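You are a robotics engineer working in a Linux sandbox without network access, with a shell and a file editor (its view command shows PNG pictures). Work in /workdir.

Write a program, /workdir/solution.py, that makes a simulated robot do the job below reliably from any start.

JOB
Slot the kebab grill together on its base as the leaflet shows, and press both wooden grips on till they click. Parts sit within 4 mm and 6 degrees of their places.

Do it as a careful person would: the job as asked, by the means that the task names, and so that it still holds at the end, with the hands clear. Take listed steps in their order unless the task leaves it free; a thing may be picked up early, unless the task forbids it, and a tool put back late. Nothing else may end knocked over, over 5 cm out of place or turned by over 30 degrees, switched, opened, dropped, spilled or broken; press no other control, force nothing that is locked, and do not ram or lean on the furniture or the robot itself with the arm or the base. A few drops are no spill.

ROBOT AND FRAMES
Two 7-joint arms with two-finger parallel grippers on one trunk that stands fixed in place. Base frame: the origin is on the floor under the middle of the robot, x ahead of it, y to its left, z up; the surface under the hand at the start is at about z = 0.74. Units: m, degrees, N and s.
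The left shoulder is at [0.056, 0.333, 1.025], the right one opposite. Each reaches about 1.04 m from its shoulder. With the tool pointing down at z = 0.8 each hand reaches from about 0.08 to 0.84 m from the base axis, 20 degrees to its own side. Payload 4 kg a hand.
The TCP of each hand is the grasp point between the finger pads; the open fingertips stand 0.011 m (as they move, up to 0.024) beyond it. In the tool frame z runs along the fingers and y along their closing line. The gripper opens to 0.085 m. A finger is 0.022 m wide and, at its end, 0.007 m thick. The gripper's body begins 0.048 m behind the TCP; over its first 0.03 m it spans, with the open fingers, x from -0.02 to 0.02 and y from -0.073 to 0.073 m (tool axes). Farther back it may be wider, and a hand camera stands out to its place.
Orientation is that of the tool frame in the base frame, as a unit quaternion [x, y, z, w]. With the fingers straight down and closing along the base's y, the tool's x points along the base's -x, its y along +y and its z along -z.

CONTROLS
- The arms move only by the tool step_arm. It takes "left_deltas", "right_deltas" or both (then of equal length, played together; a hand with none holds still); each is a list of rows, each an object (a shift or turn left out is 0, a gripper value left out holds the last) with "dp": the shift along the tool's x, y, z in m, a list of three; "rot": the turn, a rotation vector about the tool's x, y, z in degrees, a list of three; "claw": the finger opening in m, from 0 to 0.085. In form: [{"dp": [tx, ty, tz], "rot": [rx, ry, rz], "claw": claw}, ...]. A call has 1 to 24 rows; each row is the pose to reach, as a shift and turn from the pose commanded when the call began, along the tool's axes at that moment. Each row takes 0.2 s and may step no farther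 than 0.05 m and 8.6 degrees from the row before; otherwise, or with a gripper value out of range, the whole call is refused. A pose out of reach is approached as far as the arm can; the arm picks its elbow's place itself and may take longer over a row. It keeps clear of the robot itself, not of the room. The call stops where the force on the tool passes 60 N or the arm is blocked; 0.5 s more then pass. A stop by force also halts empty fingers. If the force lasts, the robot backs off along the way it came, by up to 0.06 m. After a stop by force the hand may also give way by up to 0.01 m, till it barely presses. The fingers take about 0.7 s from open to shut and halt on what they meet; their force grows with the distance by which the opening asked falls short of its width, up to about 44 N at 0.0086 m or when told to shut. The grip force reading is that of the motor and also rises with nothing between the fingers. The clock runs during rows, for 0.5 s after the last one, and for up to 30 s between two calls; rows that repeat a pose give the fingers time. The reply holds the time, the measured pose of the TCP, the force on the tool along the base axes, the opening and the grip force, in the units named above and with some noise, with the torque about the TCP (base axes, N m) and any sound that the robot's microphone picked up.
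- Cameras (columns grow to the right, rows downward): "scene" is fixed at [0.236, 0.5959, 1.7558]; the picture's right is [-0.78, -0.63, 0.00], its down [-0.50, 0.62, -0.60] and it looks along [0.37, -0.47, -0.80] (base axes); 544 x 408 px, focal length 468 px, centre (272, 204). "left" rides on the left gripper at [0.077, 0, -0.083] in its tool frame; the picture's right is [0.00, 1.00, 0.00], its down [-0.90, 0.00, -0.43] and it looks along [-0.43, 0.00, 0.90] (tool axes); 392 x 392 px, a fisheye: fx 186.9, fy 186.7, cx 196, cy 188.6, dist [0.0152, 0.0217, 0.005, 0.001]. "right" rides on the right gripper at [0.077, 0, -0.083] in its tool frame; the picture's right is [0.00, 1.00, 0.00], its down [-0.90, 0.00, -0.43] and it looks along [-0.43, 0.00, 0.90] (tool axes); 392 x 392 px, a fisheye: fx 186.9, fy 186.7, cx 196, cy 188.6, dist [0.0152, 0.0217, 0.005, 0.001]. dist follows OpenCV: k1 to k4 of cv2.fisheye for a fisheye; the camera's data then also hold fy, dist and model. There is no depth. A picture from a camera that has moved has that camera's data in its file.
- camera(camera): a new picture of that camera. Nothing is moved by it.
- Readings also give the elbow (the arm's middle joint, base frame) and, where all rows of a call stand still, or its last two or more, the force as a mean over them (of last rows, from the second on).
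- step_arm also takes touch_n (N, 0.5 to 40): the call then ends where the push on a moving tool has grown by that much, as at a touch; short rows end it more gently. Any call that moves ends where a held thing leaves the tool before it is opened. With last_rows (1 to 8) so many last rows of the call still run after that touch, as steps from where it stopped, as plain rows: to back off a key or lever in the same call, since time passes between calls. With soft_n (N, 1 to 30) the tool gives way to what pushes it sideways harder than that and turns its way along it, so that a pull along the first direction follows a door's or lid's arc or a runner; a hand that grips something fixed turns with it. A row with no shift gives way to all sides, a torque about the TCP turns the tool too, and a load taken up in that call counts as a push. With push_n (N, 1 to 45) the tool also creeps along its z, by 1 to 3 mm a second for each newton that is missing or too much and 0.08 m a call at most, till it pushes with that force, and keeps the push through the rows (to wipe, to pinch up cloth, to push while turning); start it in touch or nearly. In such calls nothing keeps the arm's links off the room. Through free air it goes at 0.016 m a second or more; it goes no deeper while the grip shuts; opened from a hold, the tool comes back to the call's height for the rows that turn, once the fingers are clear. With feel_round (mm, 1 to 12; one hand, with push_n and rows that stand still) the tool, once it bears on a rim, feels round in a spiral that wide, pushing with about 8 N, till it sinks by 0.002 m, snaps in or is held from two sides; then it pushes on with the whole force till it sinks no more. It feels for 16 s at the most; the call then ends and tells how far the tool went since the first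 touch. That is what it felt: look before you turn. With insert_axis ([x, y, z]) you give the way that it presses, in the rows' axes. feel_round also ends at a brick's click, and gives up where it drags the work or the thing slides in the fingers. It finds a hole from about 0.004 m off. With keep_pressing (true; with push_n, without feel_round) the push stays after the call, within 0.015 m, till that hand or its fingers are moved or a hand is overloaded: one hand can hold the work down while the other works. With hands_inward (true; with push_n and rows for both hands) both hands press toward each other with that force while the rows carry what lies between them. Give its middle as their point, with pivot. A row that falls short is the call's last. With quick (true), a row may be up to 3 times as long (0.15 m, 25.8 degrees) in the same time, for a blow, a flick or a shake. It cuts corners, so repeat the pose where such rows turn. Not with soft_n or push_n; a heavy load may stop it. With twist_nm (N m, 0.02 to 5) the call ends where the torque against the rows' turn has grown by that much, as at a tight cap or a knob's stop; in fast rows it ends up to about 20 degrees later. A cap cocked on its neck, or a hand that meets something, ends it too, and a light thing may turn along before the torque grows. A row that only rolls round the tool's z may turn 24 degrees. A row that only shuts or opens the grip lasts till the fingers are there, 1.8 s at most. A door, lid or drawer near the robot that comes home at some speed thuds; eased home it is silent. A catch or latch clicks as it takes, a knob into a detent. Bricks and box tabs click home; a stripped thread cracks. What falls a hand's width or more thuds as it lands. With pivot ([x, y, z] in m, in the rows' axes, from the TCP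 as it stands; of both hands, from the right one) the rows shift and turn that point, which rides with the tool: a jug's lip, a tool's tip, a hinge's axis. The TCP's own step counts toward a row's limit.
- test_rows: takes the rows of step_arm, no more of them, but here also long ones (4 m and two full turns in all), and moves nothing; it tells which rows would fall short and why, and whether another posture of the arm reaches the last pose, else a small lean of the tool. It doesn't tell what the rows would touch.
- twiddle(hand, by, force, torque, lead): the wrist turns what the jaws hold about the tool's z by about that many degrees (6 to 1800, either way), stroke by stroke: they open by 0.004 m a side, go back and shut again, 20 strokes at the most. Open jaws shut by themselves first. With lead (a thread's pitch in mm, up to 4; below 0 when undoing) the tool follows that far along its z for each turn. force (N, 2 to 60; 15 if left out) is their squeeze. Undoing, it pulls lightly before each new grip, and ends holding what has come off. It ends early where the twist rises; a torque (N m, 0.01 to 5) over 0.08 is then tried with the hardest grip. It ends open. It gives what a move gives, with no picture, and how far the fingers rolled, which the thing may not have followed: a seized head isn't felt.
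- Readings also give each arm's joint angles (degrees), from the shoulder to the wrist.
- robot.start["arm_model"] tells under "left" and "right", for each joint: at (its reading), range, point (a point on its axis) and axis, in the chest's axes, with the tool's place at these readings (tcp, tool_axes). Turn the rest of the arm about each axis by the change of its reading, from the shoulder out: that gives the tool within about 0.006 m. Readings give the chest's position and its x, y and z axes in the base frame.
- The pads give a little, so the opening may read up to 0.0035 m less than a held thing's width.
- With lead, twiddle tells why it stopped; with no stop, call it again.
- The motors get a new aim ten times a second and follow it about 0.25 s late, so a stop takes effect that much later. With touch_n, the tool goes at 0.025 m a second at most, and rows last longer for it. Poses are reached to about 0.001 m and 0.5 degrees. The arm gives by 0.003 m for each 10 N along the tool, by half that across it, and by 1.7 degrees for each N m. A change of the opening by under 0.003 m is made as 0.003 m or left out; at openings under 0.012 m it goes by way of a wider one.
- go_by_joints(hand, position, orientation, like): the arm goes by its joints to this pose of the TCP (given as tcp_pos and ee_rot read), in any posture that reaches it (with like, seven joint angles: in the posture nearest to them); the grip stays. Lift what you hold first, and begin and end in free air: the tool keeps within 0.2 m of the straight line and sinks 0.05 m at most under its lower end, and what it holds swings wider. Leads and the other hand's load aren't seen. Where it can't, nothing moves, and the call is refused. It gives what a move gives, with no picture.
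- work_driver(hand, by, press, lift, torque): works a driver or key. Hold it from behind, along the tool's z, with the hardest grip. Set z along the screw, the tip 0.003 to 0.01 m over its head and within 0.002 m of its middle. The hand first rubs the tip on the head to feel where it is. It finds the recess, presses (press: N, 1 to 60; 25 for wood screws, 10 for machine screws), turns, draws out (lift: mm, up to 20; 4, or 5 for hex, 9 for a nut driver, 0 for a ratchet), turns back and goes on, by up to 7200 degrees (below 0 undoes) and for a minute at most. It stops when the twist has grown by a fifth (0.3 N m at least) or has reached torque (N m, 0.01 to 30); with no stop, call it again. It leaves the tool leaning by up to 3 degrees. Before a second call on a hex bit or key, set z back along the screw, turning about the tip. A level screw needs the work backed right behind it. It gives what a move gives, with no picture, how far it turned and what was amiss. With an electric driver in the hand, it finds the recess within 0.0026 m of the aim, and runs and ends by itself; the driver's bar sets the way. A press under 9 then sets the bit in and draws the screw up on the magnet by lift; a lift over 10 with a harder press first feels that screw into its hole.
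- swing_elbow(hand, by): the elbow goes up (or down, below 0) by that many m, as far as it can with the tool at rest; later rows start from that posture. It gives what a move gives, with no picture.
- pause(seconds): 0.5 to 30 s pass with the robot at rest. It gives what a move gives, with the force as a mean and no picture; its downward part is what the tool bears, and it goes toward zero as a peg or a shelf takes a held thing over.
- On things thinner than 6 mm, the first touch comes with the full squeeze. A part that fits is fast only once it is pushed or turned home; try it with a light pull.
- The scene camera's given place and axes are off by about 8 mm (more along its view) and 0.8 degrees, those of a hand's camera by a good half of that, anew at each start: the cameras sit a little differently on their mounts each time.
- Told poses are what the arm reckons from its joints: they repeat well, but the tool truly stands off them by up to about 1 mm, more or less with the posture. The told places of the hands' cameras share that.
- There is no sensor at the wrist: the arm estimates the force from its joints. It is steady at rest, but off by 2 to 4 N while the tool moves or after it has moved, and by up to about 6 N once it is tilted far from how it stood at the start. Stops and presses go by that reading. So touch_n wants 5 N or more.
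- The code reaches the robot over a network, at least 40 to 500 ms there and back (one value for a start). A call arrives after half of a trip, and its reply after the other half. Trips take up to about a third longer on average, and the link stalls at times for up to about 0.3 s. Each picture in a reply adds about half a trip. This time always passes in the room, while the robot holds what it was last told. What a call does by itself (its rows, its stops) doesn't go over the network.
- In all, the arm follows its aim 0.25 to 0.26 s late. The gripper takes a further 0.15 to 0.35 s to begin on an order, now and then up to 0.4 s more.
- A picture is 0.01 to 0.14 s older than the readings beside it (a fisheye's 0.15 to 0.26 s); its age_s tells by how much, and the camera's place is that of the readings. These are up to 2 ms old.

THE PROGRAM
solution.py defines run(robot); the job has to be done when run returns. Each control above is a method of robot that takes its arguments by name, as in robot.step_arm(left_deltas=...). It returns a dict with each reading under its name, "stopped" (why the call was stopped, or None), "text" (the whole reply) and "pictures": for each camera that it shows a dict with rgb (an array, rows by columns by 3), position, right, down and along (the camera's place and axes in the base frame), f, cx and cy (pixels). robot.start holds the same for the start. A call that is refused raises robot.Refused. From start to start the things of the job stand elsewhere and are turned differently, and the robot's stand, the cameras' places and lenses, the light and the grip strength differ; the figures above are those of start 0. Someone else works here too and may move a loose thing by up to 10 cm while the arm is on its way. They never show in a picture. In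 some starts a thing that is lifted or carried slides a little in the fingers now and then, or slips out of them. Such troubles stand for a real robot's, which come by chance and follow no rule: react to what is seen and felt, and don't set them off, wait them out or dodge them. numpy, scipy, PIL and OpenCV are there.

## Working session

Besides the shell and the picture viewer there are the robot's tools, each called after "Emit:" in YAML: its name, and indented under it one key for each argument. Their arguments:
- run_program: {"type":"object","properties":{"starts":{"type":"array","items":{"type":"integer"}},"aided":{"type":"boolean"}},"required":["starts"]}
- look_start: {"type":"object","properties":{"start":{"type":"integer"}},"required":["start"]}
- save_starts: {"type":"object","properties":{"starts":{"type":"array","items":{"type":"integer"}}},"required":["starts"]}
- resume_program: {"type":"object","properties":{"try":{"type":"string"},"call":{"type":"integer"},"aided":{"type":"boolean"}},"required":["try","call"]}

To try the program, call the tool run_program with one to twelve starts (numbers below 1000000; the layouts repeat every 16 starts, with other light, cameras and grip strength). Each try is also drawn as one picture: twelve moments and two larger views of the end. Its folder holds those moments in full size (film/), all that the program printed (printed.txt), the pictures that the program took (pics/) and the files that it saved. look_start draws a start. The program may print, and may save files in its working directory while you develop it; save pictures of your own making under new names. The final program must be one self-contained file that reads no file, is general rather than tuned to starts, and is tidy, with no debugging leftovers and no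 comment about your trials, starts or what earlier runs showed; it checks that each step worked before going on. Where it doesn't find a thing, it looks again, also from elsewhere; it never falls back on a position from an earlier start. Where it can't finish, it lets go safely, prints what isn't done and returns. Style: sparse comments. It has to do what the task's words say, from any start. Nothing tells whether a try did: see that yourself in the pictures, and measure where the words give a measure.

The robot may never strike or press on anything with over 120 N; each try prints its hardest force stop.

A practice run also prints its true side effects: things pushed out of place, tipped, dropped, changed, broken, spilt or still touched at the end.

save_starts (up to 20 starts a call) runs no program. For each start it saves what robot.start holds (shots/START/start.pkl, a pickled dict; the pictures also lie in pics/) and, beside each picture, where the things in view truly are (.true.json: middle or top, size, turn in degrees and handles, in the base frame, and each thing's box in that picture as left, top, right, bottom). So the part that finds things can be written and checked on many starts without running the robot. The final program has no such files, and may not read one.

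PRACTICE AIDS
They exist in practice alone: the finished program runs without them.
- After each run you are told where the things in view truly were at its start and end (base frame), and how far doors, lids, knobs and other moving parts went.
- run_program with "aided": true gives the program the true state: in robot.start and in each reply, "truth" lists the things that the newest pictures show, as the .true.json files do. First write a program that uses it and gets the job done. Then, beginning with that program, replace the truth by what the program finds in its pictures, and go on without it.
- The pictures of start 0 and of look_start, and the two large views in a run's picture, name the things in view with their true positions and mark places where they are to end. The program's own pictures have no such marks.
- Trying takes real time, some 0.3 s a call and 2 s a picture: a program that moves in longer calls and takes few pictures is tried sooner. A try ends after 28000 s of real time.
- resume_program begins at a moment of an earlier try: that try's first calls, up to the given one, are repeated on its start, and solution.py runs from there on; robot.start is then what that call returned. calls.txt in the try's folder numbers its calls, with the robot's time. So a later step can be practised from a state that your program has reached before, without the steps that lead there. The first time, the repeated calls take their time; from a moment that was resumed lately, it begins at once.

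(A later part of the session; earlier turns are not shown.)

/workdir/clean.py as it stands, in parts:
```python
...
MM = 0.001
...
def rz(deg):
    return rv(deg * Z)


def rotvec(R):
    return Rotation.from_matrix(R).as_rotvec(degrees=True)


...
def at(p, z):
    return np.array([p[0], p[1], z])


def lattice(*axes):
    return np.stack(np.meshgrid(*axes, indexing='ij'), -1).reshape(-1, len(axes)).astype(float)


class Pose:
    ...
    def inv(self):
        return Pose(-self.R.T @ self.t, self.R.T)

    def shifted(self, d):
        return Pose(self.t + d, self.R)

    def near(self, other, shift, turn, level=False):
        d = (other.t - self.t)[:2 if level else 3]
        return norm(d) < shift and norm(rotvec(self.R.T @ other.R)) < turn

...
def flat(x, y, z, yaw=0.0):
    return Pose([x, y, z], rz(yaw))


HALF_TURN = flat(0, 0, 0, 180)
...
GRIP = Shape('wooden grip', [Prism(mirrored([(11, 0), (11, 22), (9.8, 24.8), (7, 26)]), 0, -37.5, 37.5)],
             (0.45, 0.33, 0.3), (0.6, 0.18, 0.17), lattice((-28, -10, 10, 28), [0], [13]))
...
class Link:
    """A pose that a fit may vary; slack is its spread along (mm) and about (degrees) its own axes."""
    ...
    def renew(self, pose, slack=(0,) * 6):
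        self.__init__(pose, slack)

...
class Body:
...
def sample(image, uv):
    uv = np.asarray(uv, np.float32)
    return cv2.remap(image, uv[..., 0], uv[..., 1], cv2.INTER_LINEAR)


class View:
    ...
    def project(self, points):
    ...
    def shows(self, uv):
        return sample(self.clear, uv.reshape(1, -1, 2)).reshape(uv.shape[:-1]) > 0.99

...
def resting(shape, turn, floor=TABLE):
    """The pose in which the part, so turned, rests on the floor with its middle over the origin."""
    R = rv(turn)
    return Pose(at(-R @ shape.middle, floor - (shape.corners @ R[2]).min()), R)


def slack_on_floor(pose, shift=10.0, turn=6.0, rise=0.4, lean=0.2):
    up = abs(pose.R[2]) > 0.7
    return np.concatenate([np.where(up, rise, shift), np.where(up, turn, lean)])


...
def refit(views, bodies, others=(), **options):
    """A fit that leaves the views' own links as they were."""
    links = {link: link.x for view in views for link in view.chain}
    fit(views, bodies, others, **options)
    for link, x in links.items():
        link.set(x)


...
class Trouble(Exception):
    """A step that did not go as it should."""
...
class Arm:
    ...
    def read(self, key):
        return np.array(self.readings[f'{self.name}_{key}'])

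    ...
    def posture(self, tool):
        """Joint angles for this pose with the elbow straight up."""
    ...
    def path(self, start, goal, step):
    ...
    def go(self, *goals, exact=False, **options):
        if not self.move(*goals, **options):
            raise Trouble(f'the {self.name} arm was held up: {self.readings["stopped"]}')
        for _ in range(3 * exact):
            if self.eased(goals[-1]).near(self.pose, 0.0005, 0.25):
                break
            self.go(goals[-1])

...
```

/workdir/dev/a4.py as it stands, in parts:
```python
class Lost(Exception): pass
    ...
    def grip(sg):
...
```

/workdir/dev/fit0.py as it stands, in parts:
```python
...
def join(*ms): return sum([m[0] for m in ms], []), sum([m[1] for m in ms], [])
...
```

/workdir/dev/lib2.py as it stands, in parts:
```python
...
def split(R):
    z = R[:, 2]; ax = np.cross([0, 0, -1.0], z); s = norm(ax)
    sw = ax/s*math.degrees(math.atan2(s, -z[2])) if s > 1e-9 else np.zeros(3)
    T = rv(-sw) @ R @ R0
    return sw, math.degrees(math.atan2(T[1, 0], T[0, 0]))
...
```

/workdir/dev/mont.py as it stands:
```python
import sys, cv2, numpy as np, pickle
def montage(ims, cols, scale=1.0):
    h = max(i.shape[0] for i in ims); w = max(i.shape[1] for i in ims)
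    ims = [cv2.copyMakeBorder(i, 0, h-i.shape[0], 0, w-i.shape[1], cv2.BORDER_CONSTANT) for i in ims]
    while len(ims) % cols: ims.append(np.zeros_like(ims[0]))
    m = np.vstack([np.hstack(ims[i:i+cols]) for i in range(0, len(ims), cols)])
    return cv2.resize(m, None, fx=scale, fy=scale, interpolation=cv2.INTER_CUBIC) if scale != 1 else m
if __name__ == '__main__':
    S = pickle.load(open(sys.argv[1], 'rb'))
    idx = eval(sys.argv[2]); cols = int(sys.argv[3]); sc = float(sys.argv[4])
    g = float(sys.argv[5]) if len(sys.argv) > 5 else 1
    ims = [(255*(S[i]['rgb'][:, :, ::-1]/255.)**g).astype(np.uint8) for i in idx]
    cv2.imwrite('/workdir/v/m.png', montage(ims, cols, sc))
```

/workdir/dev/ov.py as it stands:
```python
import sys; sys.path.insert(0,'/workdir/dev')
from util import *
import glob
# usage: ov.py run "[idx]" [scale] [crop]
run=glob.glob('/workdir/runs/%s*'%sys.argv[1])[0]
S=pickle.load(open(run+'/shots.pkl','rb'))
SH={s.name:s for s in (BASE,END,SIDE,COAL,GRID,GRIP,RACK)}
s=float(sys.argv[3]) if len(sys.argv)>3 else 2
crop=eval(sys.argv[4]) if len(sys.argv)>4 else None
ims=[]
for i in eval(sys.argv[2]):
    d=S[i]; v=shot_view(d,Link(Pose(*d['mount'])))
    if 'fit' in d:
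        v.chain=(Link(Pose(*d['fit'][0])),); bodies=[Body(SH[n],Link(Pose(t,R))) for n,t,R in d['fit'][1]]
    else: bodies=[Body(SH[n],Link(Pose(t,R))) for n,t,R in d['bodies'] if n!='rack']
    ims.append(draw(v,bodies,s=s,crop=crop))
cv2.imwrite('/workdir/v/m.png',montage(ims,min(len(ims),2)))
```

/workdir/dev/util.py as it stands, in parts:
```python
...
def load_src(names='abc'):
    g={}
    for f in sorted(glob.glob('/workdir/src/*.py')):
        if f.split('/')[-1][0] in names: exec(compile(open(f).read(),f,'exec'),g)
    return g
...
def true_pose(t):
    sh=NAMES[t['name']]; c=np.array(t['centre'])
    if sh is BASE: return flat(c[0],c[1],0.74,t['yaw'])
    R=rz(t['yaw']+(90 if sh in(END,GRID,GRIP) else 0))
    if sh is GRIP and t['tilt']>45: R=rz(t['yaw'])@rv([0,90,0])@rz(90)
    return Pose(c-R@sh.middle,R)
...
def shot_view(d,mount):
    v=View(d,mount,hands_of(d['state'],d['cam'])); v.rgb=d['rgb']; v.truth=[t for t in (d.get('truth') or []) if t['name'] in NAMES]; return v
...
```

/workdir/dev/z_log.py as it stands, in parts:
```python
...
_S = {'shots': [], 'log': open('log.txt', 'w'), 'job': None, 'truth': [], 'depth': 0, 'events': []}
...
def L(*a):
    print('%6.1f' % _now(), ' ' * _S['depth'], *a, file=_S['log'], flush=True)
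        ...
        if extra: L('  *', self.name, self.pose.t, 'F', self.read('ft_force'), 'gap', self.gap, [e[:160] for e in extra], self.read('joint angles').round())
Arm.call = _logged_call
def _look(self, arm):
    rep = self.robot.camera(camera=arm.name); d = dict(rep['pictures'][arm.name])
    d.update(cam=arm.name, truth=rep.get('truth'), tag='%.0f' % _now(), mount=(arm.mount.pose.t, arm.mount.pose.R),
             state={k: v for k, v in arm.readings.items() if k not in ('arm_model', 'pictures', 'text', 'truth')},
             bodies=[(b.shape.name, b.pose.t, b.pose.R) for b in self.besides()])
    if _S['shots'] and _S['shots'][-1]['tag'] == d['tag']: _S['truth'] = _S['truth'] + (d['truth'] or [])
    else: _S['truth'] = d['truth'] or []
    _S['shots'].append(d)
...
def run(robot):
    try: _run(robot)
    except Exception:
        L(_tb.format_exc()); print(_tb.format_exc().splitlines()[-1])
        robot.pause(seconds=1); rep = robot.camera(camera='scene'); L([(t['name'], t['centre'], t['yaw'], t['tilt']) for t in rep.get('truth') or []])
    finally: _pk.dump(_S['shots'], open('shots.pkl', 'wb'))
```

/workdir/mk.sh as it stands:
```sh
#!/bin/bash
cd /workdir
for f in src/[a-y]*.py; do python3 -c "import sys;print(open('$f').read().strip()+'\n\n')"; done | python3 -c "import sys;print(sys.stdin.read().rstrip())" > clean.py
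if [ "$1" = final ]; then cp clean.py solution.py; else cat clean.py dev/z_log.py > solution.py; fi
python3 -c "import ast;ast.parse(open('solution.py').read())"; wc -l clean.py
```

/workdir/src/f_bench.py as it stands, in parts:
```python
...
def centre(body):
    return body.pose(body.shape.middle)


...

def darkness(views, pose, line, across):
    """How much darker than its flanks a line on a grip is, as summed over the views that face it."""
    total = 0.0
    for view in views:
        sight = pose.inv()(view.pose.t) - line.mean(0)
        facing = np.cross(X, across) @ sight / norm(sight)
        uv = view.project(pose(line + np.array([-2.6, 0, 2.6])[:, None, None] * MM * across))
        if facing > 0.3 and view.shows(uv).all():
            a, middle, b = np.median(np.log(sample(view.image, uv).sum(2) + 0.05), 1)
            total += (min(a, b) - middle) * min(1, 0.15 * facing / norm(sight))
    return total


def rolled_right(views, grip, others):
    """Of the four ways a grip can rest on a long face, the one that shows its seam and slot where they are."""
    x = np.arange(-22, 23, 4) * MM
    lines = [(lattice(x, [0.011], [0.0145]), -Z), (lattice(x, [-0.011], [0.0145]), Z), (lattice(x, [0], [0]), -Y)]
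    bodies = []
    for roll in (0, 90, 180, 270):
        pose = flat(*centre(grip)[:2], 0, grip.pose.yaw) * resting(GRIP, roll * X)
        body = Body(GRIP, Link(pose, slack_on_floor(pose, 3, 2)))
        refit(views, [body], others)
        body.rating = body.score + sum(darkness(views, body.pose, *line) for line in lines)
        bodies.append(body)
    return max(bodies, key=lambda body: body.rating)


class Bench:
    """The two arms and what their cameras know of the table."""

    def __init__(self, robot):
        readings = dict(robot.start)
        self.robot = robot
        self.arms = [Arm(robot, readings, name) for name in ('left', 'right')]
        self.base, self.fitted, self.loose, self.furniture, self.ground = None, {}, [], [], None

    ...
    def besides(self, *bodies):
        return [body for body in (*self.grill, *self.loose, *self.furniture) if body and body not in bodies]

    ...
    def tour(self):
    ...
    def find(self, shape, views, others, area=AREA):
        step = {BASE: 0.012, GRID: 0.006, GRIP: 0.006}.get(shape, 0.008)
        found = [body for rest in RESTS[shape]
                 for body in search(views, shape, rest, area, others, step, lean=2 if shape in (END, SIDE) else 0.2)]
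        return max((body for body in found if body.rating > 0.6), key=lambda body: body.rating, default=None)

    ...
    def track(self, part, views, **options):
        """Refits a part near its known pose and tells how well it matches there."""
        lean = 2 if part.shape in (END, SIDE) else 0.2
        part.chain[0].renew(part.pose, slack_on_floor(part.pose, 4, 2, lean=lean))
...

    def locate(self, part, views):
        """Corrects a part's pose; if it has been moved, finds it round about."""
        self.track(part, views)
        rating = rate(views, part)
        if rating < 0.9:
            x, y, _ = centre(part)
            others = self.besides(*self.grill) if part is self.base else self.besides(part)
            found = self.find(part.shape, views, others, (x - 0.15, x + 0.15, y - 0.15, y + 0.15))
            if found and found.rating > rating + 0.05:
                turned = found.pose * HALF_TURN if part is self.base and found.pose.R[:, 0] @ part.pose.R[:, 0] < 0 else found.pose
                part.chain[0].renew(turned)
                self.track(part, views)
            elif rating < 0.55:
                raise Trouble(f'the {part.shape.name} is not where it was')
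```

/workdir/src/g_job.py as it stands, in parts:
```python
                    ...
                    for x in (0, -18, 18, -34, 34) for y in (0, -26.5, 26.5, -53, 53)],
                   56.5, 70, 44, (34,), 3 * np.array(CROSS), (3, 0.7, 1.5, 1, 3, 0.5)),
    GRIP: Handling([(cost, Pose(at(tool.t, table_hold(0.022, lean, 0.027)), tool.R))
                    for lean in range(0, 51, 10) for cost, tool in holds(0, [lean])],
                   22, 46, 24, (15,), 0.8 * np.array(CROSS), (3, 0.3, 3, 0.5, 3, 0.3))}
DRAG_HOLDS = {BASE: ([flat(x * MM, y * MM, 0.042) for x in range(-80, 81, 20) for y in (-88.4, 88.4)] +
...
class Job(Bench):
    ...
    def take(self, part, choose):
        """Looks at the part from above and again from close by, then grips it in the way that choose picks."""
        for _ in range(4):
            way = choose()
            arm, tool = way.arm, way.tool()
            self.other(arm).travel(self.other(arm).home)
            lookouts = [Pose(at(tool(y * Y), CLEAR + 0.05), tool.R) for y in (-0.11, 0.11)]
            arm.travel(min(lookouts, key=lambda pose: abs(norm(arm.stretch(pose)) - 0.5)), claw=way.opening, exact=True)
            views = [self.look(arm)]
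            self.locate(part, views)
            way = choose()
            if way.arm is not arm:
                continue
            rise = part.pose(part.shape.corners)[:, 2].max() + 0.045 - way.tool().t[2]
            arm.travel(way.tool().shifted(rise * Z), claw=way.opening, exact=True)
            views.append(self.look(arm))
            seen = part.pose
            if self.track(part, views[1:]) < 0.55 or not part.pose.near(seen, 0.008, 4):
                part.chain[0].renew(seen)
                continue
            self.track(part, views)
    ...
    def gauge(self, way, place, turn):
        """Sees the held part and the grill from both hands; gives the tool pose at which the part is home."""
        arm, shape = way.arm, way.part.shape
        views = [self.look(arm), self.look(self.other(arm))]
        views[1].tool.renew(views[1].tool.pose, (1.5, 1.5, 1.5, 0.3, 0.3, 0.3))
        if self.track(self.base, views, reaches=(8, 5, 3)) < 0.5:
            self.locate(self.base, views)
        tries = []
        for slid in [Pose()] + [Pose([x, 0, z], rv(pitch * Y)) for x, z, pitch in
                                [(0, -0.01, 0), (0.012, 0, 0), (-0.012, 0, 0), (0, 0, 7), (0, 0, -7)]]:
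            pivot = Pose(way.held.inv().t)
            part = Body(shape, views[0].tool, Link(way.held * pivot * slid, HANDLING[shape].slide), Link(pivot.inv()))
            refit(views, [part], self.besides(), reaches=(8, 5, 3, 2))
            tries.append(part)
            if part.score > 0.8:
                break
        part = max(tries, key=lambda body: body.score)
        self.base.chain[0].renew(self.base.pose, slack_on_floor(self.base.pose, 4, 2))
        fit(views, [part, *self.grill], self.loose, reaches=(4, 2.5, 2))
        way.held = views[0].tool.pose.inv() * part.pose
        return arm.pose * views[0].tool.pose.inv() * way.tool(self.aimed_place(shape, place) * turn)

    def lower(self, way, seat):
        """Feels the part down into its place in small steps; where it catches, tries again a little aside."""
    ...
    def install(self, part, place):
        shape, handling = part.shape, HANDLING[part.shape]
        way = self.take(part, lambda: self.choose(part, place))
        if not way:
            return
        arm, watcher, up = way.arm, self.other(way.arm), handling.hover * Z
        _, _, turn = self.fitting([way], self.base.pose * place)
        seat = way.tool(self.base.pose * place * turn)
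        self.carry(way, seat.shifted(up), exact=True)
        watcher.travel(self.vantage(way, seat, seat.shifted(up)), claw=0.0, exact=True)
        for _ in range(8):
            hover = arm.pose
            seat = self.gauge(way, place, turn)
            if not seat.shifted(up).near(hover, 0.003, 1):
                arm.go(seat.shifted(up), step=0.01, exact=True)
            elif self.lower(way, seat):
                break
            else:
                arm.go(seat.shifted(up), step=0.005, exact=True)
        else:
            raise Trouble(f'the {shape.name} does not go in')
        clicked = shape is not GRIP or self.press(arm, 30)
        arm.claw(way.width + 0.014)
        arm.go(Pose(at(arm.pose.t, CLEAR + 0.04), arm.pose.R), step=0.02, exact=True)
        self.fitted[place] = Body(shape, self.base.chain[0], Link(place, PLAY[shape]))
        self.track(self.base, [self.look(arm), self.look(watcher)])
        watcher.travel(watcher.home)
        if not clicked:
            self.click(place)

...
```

View /workdir/v/m.png

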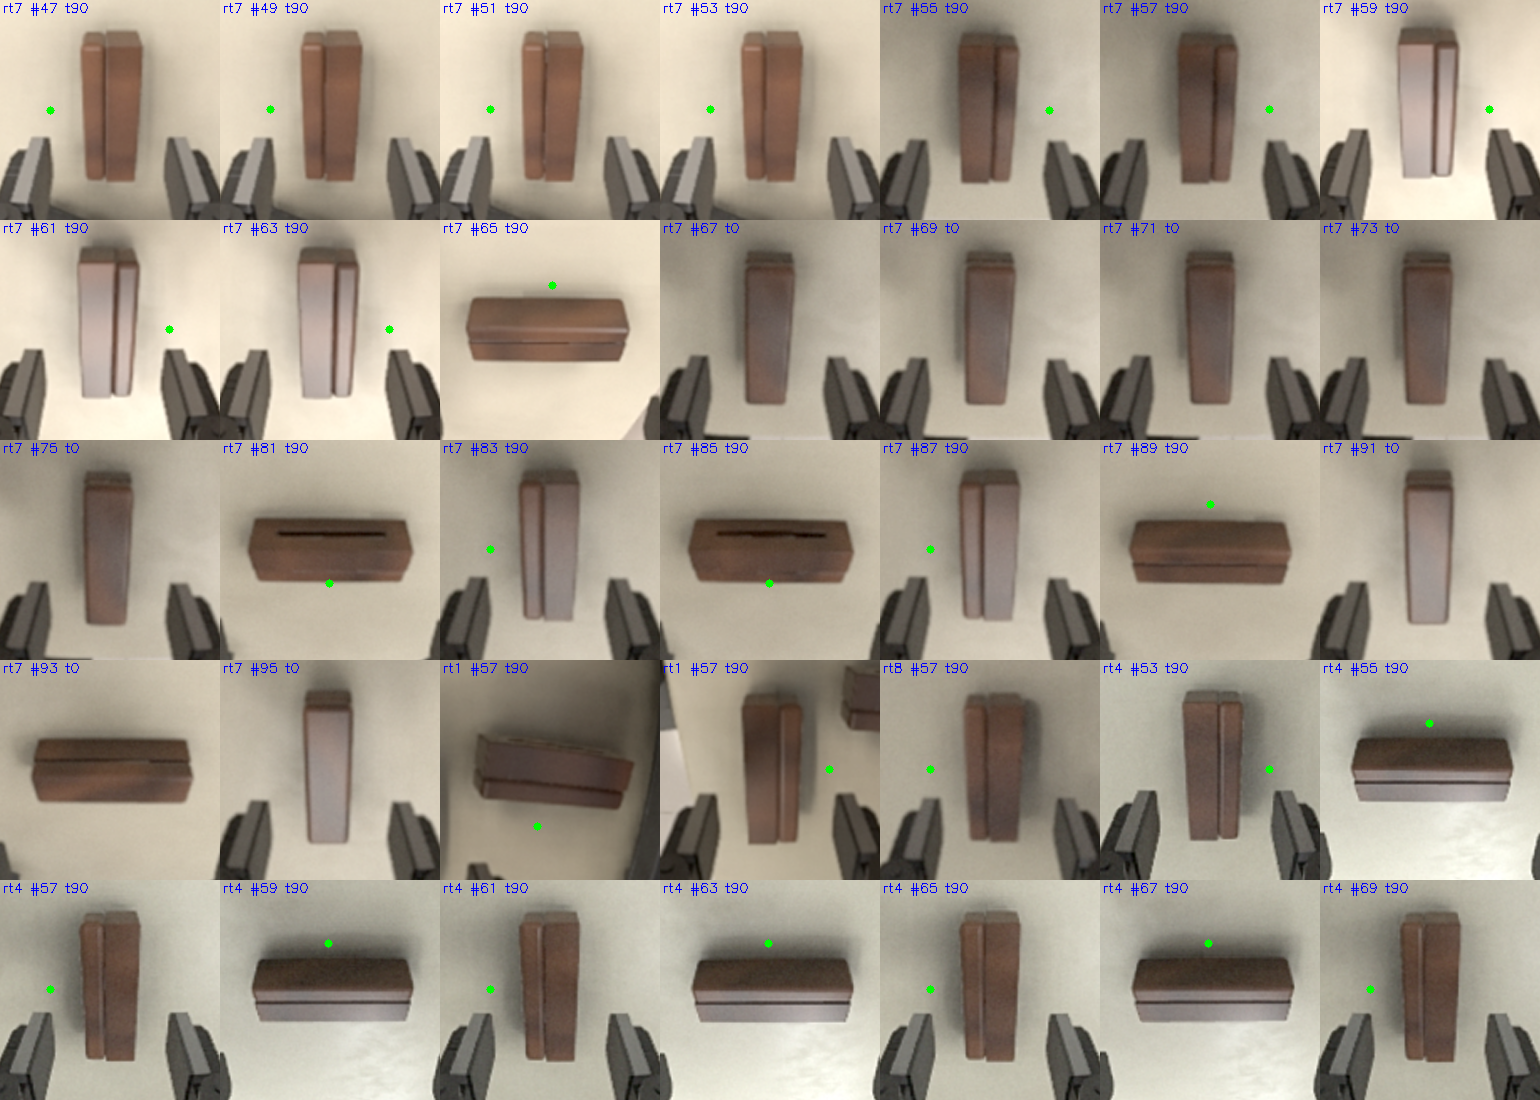

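```bash
cd /workdir; cat > dev/gset.py <<'EOF'
import sys; sys.path.insert(0,'/workdir/dev')
from util import *
def grip_views(runs,maxd=0.2):
  for r in runs:
    S=pickle.load(open('/workdir/runs/'+r+'/shots.pkl','rb'))
    for i,d in enumerate(S):
      if i<8: continue
      v=None
      for t in d['truth'] or []:
        if t['name']!='wooden grip' or t['centre'][2]>0.76: continue
        c=np.array(t['centre'])
        if norm(c-d['position'])<maxd:
            v=v or shot_view(d,Link(Pose(*d['mount'])))
            if v.shows(v.project(c)[None])[0]: yield r,i,v,t,S
if __name__=='__main__':
    rows=[]
    for r,i,v,t,S in grip_views(sys.argv[1].split(',')):
        if t['tilt']<45: continue
        p=true_pose(t); b=Body(GRIP,Link(p,slack_on_floor(p,3,2))); refit([v],[b]); p=b.pose
        up=np.sign(p.R[2,1]); x=np.arange(-22,23,2)*MM; zs=np.arange(-2,28.1,0.5)
        prof=[np.median(np.log(sample(v.image,v.project(p(lattice(x,[up*0.011],[z*MM])))[None]).sum(2)+0.05)) for z in zs]
        prof=np.array(prof); k=np.arange(16,45); d=np.minimum(prof[k-4],prof[k+4])-prof[k]
        rows.append(prof); print(r[-3:],i,'%.2f'%b.score,zs[k[d.argmax()]],'%.2f'%d.max(),'capdir',(p.R[:,2]@rz(t['yaw'])@X).round(1),end=' | ')
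    print(); print(np.c_[zs,np.mean(rows,0)].round(2).tolist())
EOF
OMP_NUM_THREADS=1 python3 dev/gset.py 016_start7,016_start1,016_start8,016_start4
```

```text
rt7 47 0.93 16.5 0.35 capdir 1.0 | rt7 49 0.94 16.0 0.32 capdir 1.0 | rt7 51 0.94 16.5 0.30 capdir 1.0 | rt7 53 0.94 16.0 0.29 capdir 1.0 | rt7 55 0.88 16.0 0.43 capdir 1.0 | rt7 57 0.86 16.0 0.39 capdir 1.0 | rt7 59 0.57 16.0 0.66 capdir 1.0 | rt7 61 0.60 16.0 0.67 capdir 1.0 | rt7 63 0.90 16.0 0.74 capdir 1.0 | rt7 65 0.95 15.0 0.17 capdir 1.0 | rt7 81 0.93 20.0 0.05 capdir 1.0 | rt7 83 0.90 16.0 0.53 capdir 1.0 | rt7 85 0.94 17.5 0.02 capdir 1.0 | rt7 87 0.88 16.0 0.55 capdir 1.0 | rt7 89 0.95 15.0 0.17 capdir 1.0 | rt1 57 0.84 15.5 0.41 capdir 1.0 | rt1 57 0.86 15.0 0.25 capdir 1.0 | rt8 57 0.90 16.0 0.30 capdir 1.0 | rt4 53 0.93 15.0 0.31 capdir 1.0 | rt4 55 0.63 16.5 0.59 capdir 1.0 | rt4 57 0.89 15.5 0.17 capdir 1.0 | rt4 59 0.65 17.0 0.49 capdir 1.0 | rt4 61 0.90 15.5 0.24 capdir 1.0 | rt4 63 0.70 16.5 0.58 capdir 1.0 | rt4 65 0.90 15.0 0.18 capdir 1.0 | rt4 67 0.63 16.5 0.52 capdir 1.0 | rt4 69 0.90 15.5 0.15 capdir 1.0 | rt4 71 0.65 16.5 0.63 capdir 1.0 | rt4 73 0.91 15.0 0.19 capdir 1.0 | rt4 75 0.57 16.5 0.61 capdir 1.0 | rt4 77 0.89 15.5 0.25 capdir 1.0 | rt4 79 0.65 16.5 0.88 capdir 1.0 | rt4 81 0.91 15.5 0.15 capdir 1.0 | rt4 83 0.66 17.0 0.56 capdir 1.0 | rt4 85 0.89 15.5 0.16 capdir 1.0 | rt4 87 0.68 16.5 0.53 capdir 1.0 | rt4 89 0.91 15.0 0.16 capdir 1.0 | rt4 91 0.65 17.0 0.58 capdir 1.0 | rt4 93 0.89 15.5 0.22 capdir 1.0 | rt4 95 0.66 16.5 0.52 capdir 1.0 | rt4 97 0.91 15.5 0.19 capdir 1.0 | rt4 99 0.65 16.5 0.59 capdir 1.0 | rt4 101 0.90 15.0 0.21 capdir 1.0 | rt4 103 0.63 16.5 0.72 capdir 1.0 | rt4 105 0.91 15.0 0.18 capdir 1.0 | rt4 107 0.66 17.0 0.77 capdir 1.0 | rt4 109 0.91 15.5 0.24 capdir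 1.0 | rt4 111 0.64 16.5 0.60 capdir 1.0 | rt4 113 0.91 15.0 0.32 capdir 1.0 | rt4 115 0.67 16.5 0.63 capdir 1.0 | rt4 117 0.91 15.5 0.23 capdir 1.0 | rt4 119 0.66 16.5 0.60 capdir 1.0 | 
[[-2.0, 0.81], [-1.5, 0.8], [-1.0, 0.76], [-0.5, 0.69], [0.0, 0.59], [0.5, 0.47], [1.0, 0.37], [1.5, 0.3], [2.0, 0.28], [2.5, 0.26], [3.0, 0.25], [3.5, 0.25], [4.0, 0.25], [4.5, 0.25], [5.0, 0.25], [5.5, 0.25], [6.0, 0.25], [6.5, 0.25], [7.0, 0.25], [7.5, 0.24], [8.0, 0.24], [8.5, 0.24], [9.0, 0.24], [9.5, 0.24], [10.0, 0.23], [10.5, 0.23], [11.0, 0.23], [11.5, 0.23], [12.0, 0.23], [12.5, 0.22], [13.0, 0.22], [13.5, 0.19], [14.0, 0.15], [14.5, 0.07], [15.0, -0.05], [15.5, -0.17], [16.0, -0.22], [16.5, -0.19], [17.0, -0.1], [17.5, 0.01], [18.0, 0.1], [18.5, 0.15], [19.0, 0.19], [19.5, 0.2], [20.0, 0.21], [20.5, 0.22], [21.0, 0.22], [21.5, 0.22], [22.0, 0.22], [22.5, 0.21], [23.0, 0.2], [23.5, 0.16], [24.0, 0.12], [24.5, 0.09], [25.0, 0.09], [25.5, 0.12], [26.0, 0.16], [26.5, 0.17], [27.0, 0.17], [27.5, 0.17], [28.0, 0.15]]
```

```bash
cd /workdir; OMP_NUM_THREADS=1 python3 dev/ov.py 016_start7 "[76,77,98,99]" 2.4 "(40,352,60,290)"
```

```text
(no output)
```

View /workdir/v/m.png

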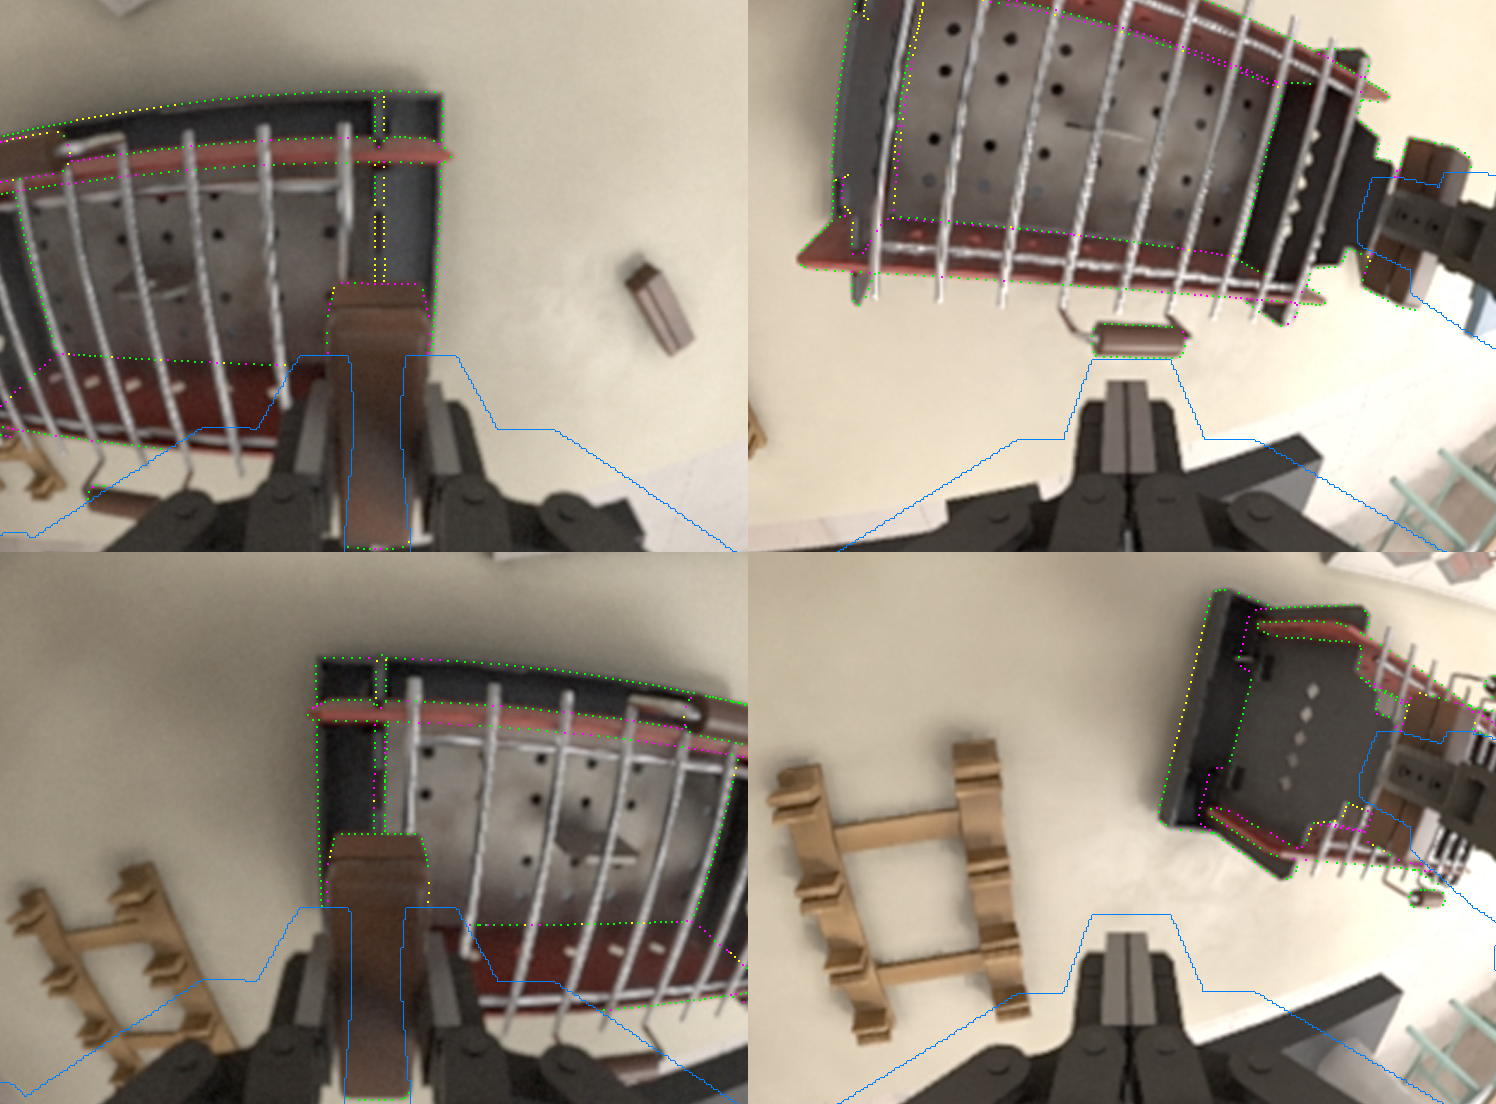

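```bash
cd /workdir; for s in 1 4 7 8 10 11; do echo == $s; awk '/<vantage/{f=1} /gauge/&&f{print; f=0}' runs/016_start$s/log.txt | sed -E 's/ +/ /g; s/ base [0-9].* err/ err/' | cut -c1-170; done; grep -h '~' runs/016*/log.txt | cut -c1-250 | head
```

```text
== 1
 170.7 gauge #10 off [ 0.4 -0.9 -38.7] [-0.18 -1.17 -0.18] slid [-2.3 0. 0.9] [0.1 0.5 0.1] end 0.74/124 err [-0.9 -0. 0.7] t1/1
 243.7 gauge #18 off [ -0.6 -1.5 -41.6] [-0.84 -0.4 0.54] slid [-1.4 0.6 2.5] [ 0.3 -0. -0.1] end 0.88/150 err [-1. 0. 3.1] t0/1
 323.6 gauge #26 off [ 1.3 2.3 -86.9] [ 0.84 -0.7 -0.33] slid [-0.7 -0.7 2.1] [-0.4 0.6 0. ] side 0.85/223 err [ 0.8 -0.3 1.5] t1/1
 415.6 gauge #34 off [ 1.9 0.3 -86.3] [ 0.19 -1.14 0.11] slid [-0.5 -0.5 0.2] [-0.2 0.8 0.1] side 0.95/266 err [ 0.8 -0.6 0.6] t1/1
 512.4 gauge #42 off [ 0.6 1.6 -115.4] [ 0.53 -0.19 -0.11] slid [-0.6 -0.6 -0.2] [-0.4 0. 0.1] char 0.87/267 err [ 0.6 -0.7 1.1] t0/0
 612.9 gauge #50 off [ 1.9 -1.6 -43.6] [0.48 0.66 0.21] slid [ 0.6 0.8 -0.4] [0.1 0.2 0.1] wire 0.82/88 err [-0.1 -0.6 -0.8] t1/0
== 4
 198.5 gauge #10 off [ 3.3 -1.6 -41. ] [-0.41 -0.8 0.11] slid [-2.2 0.3 5. ] [ 0.1 0.6 -0.2] end 0.80/105 err [ 0.5 -0.3 3.3] t0/1
 305.2 gauge #18 off [ 1.7 -2. -37.9] [-0.24 -0.33 -0.38] slid [-1.5 -0.4 1.3] [-0.1 0.4 0. ] end 0.73/103 err [ 0.2 -0. 0.3] t1/1
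 400.1 gauge #24 off [ 1.3 0.2 -86.1] [ 0.43 -1.02 -0.43] slid [-1.6 0.1 1.6] [ 0.1 1.1 -0. ] side 0.96/222 err [ 1.6 -0.4 0.4] t1/1
 516.5 gauge #32 off [ 1.9 -2.1 -85.7] [-0.26 -0.67 -0.41] slid [-1.6 -0.2 0.8] [-0.2 0.5 -0. ] side 0.91/231 err [ 1.1 -0.4 0.3] t0/1
 691.5 gauge #42 off [ 1.6 -1.7 -117.3] [-0.33 -0.54 0.33] slid [-1.3 -1.1 -0. ] [ 0.2 0. -0. ] char 0.89/246 err [-0.5 -0.4 1.2] t0/0
 800.5 gauge #48 off [ 1.7 0.7 -46.5] [ 0.26 -0.06 -0.13] slid [-0.3 0.5 1.3] [-0.2 0.5 0.2] wire 0.86/129 err [1. 0.3 1.1] t0/1
== 7
 172.6 gauge #10 off [ -0.5 0.2 -37.8] [0.06 0.14 0.32] slid [-0.8 0.2 0. ] [ 0.2 -0.1 -0.3] end 0.71/136 err [-1.5 1.5 1.1] t0/0
 237.4 gauge #16 off [ 2.5 -1.2 -39. ] [-0.44 -0.93 0.55] slid [-2.9 0.3 1.3] [-0.2 -0. 0.2] end 0.80/155 err [-0.8 1.3 1.1] t1/0
 311.1 gauge #24 off [ 0.4 2.1 -86.9] [ 0.5 -0.6 0.01] slid [-2.6 -0.8 -0.2] [-0.1 0.5 -0.3] side 0.95/193 err [ 0.7 1.1 -0.1] t1/1
 390.4 gauge #30 off [ 3.5 -0.1 -87. ] [ 0.23 -0.7 0.21] slid [-1.9 0.6 2.4] [-0.2 0.4 -0. ] side 0.95/258 err [-0.1 1.3 0.9] t1/1
 476.3 gauge #36 off [ 0.8 -0.4 -117.9] [ 0.39 -0.27 0.3 ] slid [-1. -0.5 0.6] [-0.3 0.2 -0.3] char 0.83/272 err [0.7 1.9 1.7] t0/0
 560.4 gauge #42 off [ 2.3 -1.1 -45.1] [-0.69 -0.26 -0.11] slid [-1.4 0.3 2.2] [ 0.5 0.5 -0.1] wire 0.87/88 err [0.4 0.9 2. ] t0/0
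 930.5 gauge #76 off [ -0.5 1. -25.5] [ 0.34 -0.29 0.65] slid [0.4 0.2 1.4] [ 0.1 0.5 -0.1] wood 0.59/57 err [0.2 1.6 1.5] t1/0
1147.4 gauge #96 off [ 0.7 -2.6 -24.3] [ 0.09 -1.67 0.55] slid [-1.1 -0.1 -0.1] [-0.1 1.7 -0.1] wood 0.66/57 err [ 0.4 0.8 -0.2] t1/2
== 8
 161.8 gauge #10 off [ -0.7 1.1 -40.5] [ 0.47 -0.53 0.03] slid [ 0.1 -0.5 1.9] [-0.2 0.2 -0. ] end 0.81/130 err [ 0.6 -1.5 1.9] t0/0
 234.9 gauge #18 off [ 0.7 0.7 -38.3] [ 0.85 -0.84 0.18] slid [ 0.1 -0.3 1.5] [-0.1 0.4 -0. ] end 0.75/96 err [ 0.6 -1.2 0.1] t1/1
 313.6 gauge #26 off [ 2.4 -1. -87.7] [-0.2 -1. -0.06] slid [0.2 0.1 2.6] [0.2 0.8 0.1] side 0.94/217 err [ 0.1 -0.8 0.8] t1/1
 397.5 gauge #34 off [ -0.3 -0.6 -86. ] [-0.66 -0.49 -0.41] slid [ 0.3 -0.3 0.8] [0.3 0.3 0.1] side 0.95/225 err [ 0.2 -1. 0.8] t1/1
 533.8 gauge #44 off [ -1.2 1. -116.9] [ 0.66 -0.08 -0.02] slid [ 0.3 -1.3 -0.6] [-0.1 -0.4 -0. ] char 0.74/243 err [ 0.4 -1.8 1.7] t1/0
 612.8 gauge #50 off [ -2.5 -0.3 -47. ] [-0.32 2.23 -0.22] slid [ 1.1 -0.4 2.7] [ 0.3 -2.4 0.3] wire 0.70/103 err [ 2.3 -0.4 2.6] t0/3
== 10
 166.4 gauge #10 off [ -0.3 -0.2 -39.5] [ 0.31 -0.42 -0.26] slid [-3.3 -0.2 0.9] [-0. -0.1 -0. ] end 0.85/125 err [-1.7 0.3 0.7] t0/0
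 232.9 gauge #16 off [ 0.8 -2.1 -41.3] [-0.78 -0.04 0.17] slid [-2.1 0.1 2.3] [ 0.1 -0.3 -0. ] end 0.87/161 err [-0.5 0.2 2.5] t1/1
== 11
 181.0 gauge #10 off [ -2.4 1.8 -39.4] [0.1 0.06 0.02] slid [ 0.9 -0.9 1.4] [-0.2 -0.1 -0.3] end 0.91/119 err [-0.8 -0.6 0.9] t0/0
         ~~~~^^^^^^^
       ~~~~~~~~^^
           ~~~~~~~~~~~~~~~^^^^^^^^^^^^^^^^^
           ~~~~~~~~~^^^^^^
             ~^^^^^^^^^^^^^^^
             ~^^^^^^^^^^^^^^^
    ~~~~~~~~~~^^^^^^^^^^^^^^^^^^^^^^^^^^^^^^^^^^^^^^^^^^^^^^^^^^^^^^^^^^^^
           ~~~~~~~^^^^^^^^^^^^^^^^^^^^^^^^^^^^^^^^^^^^^^^^^^^^^^^^^^^^^^^^^^^^^^^^^^^^^^^^^^^^^^^^^^^^
 254.6   steps True 168.6:-3.5 167.1:-3.3 165.9:-0.6 164.8:0.5 166.0:-3.6 166.1:-4.0~ 165.1:-2.9 162.6:-4.4 160.3:-4.0 158.9:-3.4 156.7:-3.6 154.1:-3.2 150.1:1.8 seat 142.1 F [2.5 0.1 1.8]
         ~~~~^^^^^^^
```

```bash
cd /workdir; tail -4 runs/016_start1/calls.txt | cut -c1-300; grep -B3 -m1 'err \[  1.  -80.7' runs/016_start7/log.txt | cut -c1-200; grep -A3 -m1 'err \[  1.  -80.7' runs/016_start7/log.txt | cut -c1-200; grep -A12 Traceback runs/016_start1/log.txt | tail -1; grep -A40 Traceback runs/016_start1/log.txt | grep '^    [a-z]' | tail -5; grep '\*' runs/016_start[148]/log.txt | cut -c1-330 | head; ls runs/016_start1/film
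```

```text
436 691.0 s camera
437 693.6 s step_arm
438 695.3 s pause
439 695.5 s camera
 259.0   track [20, 21] base[ 0.598 -0.116  0.758] y77 base 0.89/237 end  0.83/229 end  0.65/177 err [1.2 0.5 0.2] t0/0 play [-0.3  0.6  0.1 -2.4 -0.  -0. ] [-0.7  0.2  0.1 -0.6 -0.  -0. ]
 263.1  >install side[0.403 0.243 0.792] y90 P[ 0.    -0.065  0.052] y0
 276.9    track [22] side[0.404 0.242 0.792] y90 side 0.64/106 err [0.1 1.7 0.2] t0/0
 276.9    find side plate ('side[0.405 0.159 0.792] y88', np.float64(0.68), 'err [  1.  -80.7  -0. ] t0/1')
 276.9    find side plate ('side[0.405 0.159 0.792] y88', np.float64(0.68), 'err [  1.  -80.7  -0. ] t0/1')
 280.6    track [23] side[0.404 0.243 0.792] y90 side 0.88/172 err [-0.3  3.4  0.2] t0/2
 280.6    track [22, 23] side[0.404 0.242 0.792] y90 side 0.79/282 err [-0.2  1.9  0.3] t0/0
 292.3   <take right side lean0 c1.7 gap 0.0028 force 35.8 span 0.671 [ 44.  69. -52.  47.  49.  79.  10.]
           ~~~~~~~~~^^^^^^
    way = self.take(grip, choose)
    try: r = f(self, *a, **k)
    arm.travel(way.tool().shifted(rise * Z), claw=way.opening, exact=True)
    return self.go(*(Pose(at(p.t, max(p.t[2], height)), p.R) for p in (start, goal)), goal, **options)
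    raise Trouble(f'the {self.name} arm was held up: {self.readings["stopped"]}')
runs/016_start1/log.txt:    try: r = f(self, *a, **k)
runs/016_start1/log.txt:    try: r = f(self, *a, **k)
runs/016_start1/log.txt:    arm.travel(way.tool().shifted(rise * Z), claw=way.opening, exact=True)
runs/016_start1/log.txt:    return self.go(*(Pose(at(p.t, max(p.t[2], height)), p.R) for p in (start, goal)), goal, **options)
runs/016_start8/log.txt:    try: r = f(self, *a, **k)
runs/016_start8/log.txt:    try: r = f(self, *a, **k)
00_0s.png
01_31s.png
02_57s.png
03_94s.png
04_148s.png
05_187s.png
06_235s.png
07_294s.png
08_366s.png
09_485s.png
10_598s.png
11_696s.png
```

```bash
cd /workdir; python3 - <<'EOF'
s=open('src/f_bench.py').read()
old=s[s.index("def darkness("):s.index("class Bench:")]
new='''def darkness(views, pose, line, across):
    """The evidence, for or against, of a dark line on a grip in the views that face it."""
    total = 0.0
    for view in views:
        sight = pose.inv()(view.pose.t) - line.mean(0)
        facing = np.cross(X, across) @ sight / norm(sight)
        uv = view.project(pose(line + np.arange(-3.5, 3.6, 0.5)[:, None, None] * MM * across))
        if facing > 0.3 and view.shows(uv).all():
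            light = np.median(np.log(sample(view.image, uv).sum(2) + 0.05), 1)
            dip = (np.minimum(light[:5], light[10:]) - light[5:10]).max()
            total += (min(dip, 0.3) - 0.08) * min(1, 0.15 * facing / norm(sight)) ** 2
    return total


def rolled_right(views, grip, others):
    """Of the four ways a grip can rest on a long face, the one that shows its seam and slot where they are."""
    x = np.arange(-22, 23, 4) * MM
    lines = [(lattice(x, [0.011], [0.016]), -Z), (lattice(x, [-0.011], [0.016]), Z), (lattice(x, [0], [0]), -Y)]
    bodies = []
    for roll in (0, 90, 180, 270):
        pose = flat(*centre(grip)[:2], 0, grip.pose.yaw) * resting(GRIP, roll * X)
        body = Body(GRIP, Link(pose, slack_on_floor(pose, 3, 2)))
        refit(views, [body], others)
        body.rating = 0.3 * body.score + sum(darkness(views, body.pose, *line) for line in lines) \\
            + 0.03 * grip.pose.near(pose, 0.01, 20)
        bodies.append(body)
    return max(bodies, key=lambda body: body.rating)


'''
s=s.replace(old,new)
open('src/f_bench.py','w').write(s)
EOF
cat > dev/t12.py <<'EOF'
import sys; sys.path.insert(0,'/workdir/dev')
from gset import *
g=load_src('abcdef'); import types
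src=open('/workdir/src/f_bench.py').read()
ns=dict(globals()); exec(src.replace("return max(bodies, key=lambda body: body.rating)\n\n\nclass","return bodies\n\n\nclass"),ns)
out=[]
for r,i,v,t,S in grip_views(sys.argv[1].split(',')):
    if r.endswith('start4') and i>62: continue
    p=true_pose(t); grip=Body(GRIP,Link(p))
    v0=shot_view(S[i-1],Link(Pose(*S[i]['mount'])))
    bs=ns['rolled_right']([v0,v],grip,[])
    rt=np.array([b.rating-0.03*b.pose.near(p,.01,20) for b in bs]); ok=np.array([b.pose.R[:,2]@p.R[:,2]>.9 for b in bs])
    out.append('%s#%d t%d %.2f'%(r[-3:],i,t['tilt'],rt[ok][0]-rt[~ok].max()))
print(' | '.join(out))
EOF
OMP_NUM_THREADS=1 python3 dev/t12.py 016_start7,016_start1,016_start8,016_start4
```

```text
rt7#47 t90 0.24 | rt7#49 t90 0.23 | rt7#51 t90 0.24 | rt7#53 t90 0.21 | rt7#55 t90 0.24 | rt7#57 t90 0.18 | rt7#59 t90 0.08 | rt7#61 t90 0.11 | rt7#63 t90 0.07 | rt7#65 t90 0.18 | rt7#67 t0 0.08 | rt7#69 t0 0.08 | rt7#71 t0 0.08 | rt7#73 t0 0.08 | rt7#75 t0 0.08 | rt7#81 t90 0.13 | rt7#83 t90 0.24 | rt7#85 t90 0.04 | rt7#87 t90 0.22 | rt7#89 t90 0.16 | rt7#91 t0 0.07 | rt7#93 t0 0.23 | rt7#95 t0 0.07 | rt1#57 t90 0.12 | rt1#57 t90 0.21 | rt8#57 t90 0.22 | rt4#53 t90 0.23 | rt4#55 t90 0.23 | rt4#57 t90 0.17 | rt4#59 t90 0.24 | rt4#61 t90 0.18
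```

```bash
cd /workdir; python3 - <<'EOF'
s=open('src/f_bench.py').read()
old=s[s.index("    def locate("):]
new='''    def locate(self, part, views):
        """Corrects a part's pose; if it has been moved, finds it round about."""
        score = self.track(part, views)
        if score < 0.7:
            x, y, _ = centre(part)
            others = self.besides(*self.grill) if part is self.base else self.besides(part)
            found = self.find(part.shape, views, others, (x - 0.15, x + 0.15, y - 0.15, y + 0.15))
            if found and found.rating > score + 0.15:
                turned = found.pose * HALF_TURN if part is self.base and found.pose.R[:, 0] @ part.pose.R[:, 0] < 0 else found.pose
                part.chain[0].renew(turned)
                self.track(part, views)
            elif score < 0.45:
                raise Trouble(f'the {part.shape.name} is not where it was')
'''
s=s.replace(old,new)
open('src/f_bench.py','w').write(s)
s=open('src/g_job.py').read()
s=s.replace("(3, 0.7, 1.5, 1, 3, 0.5)","(2, 0.7, 0.8, 0.6, 0.6, 0.5)").replace("(3, 0.3, 3, 0.5, 3, 0.3)","(1, 0.3, 0.8, 0.5, 0.6, 0.3)")
s=s.replace('''            tries.append(part)
            if part.score > 0.8:
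                break
        part = max(tries, key=lambda body: body.score)
''','''            part.rating = part.score - 0.15 * bool(tries)
            tries.append(part)
            if part.score > 0.8:
                break
        part = max(tries, key=lambda body: body.rating)
''')
s=s.replace('''        for _ in range(8):
            hover = arm.pose
            seat = self.gauge(way, place, turn)
            if not seat.shifted(up).near(hover, 0.003, 1):
                arm.go(seat.shifted(up), step=0.01, exact=True)
            elif self.lower(way, seat):
                break
            else:
                arm.go(seat.shifted(up), step=0.005, exact=True)
        else:
''','''        for _ in range(4):
            for _ in range(3):
                seat = self.gauge(way, place, turn)
                if seat.shifted(up).near(arm.pose, 0.005, 1.5):
                    break
                arm.go(seat.shifted(up), step=0.01, exact=True)
            if self.lower(way, seat):
                break
            arm.go(seat.shifted(up), step=0.005, exact=True)
        else:
''')
open('src/g_job.py','w').write(s)
s=open('dev/z_log.py').read()
s=s.replace('''        robot.pause(seconds=1); rep''','''        if 'slipped' in _tb.format_exc() or 'lost' in _tb.format_exc():
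            for a in _S['job'].arms: a.go(Pose(at(a.pose.t, max(a.pose.t[2], 1.05)), a.pose.R))
            _S['job'].tour()
        robot.pause(seconds=1); rep''')
s=s.replace("L(_tb.format_exc()); print","L(' < '.join(l.strip() for l in _tb.format_exc().splitlines()[::-1] if l.startswith('    ') and '^' not in l and '~' not in l and 'try:' not in l)[:500], _tb.format_exc().splitlines()[-1]); print")
s=s.replace("Arm.call = _logged_call\n","""Arm.call = _logged_call
_follow = Arm.follow
def _logged_follow(self, poses, *a, **k):
    p0 = self.pose; r = _follow(self, poses, *a, **k)
    if not r and 'touch_n' not in k: L('  * SHORT', self.name, 'from', p0.t, 'to', poses[-1].t, poses[-1].R[:, 2].round(2), 'at', self.pose.t, self.pose.R[:, 2].round(2), 'off %.1f' % norm(rotvec(self.pose.R.T @ poses[-1].R)), len(poses), self.read('joint angles').round(), self.posture(poses[-1]).round())
    return r
Arm.follow = _logged_follow
""")
open('dev/z_log.py','w').write(s)
EOF
./mk.sh
```

```text
1298 clean.py
```

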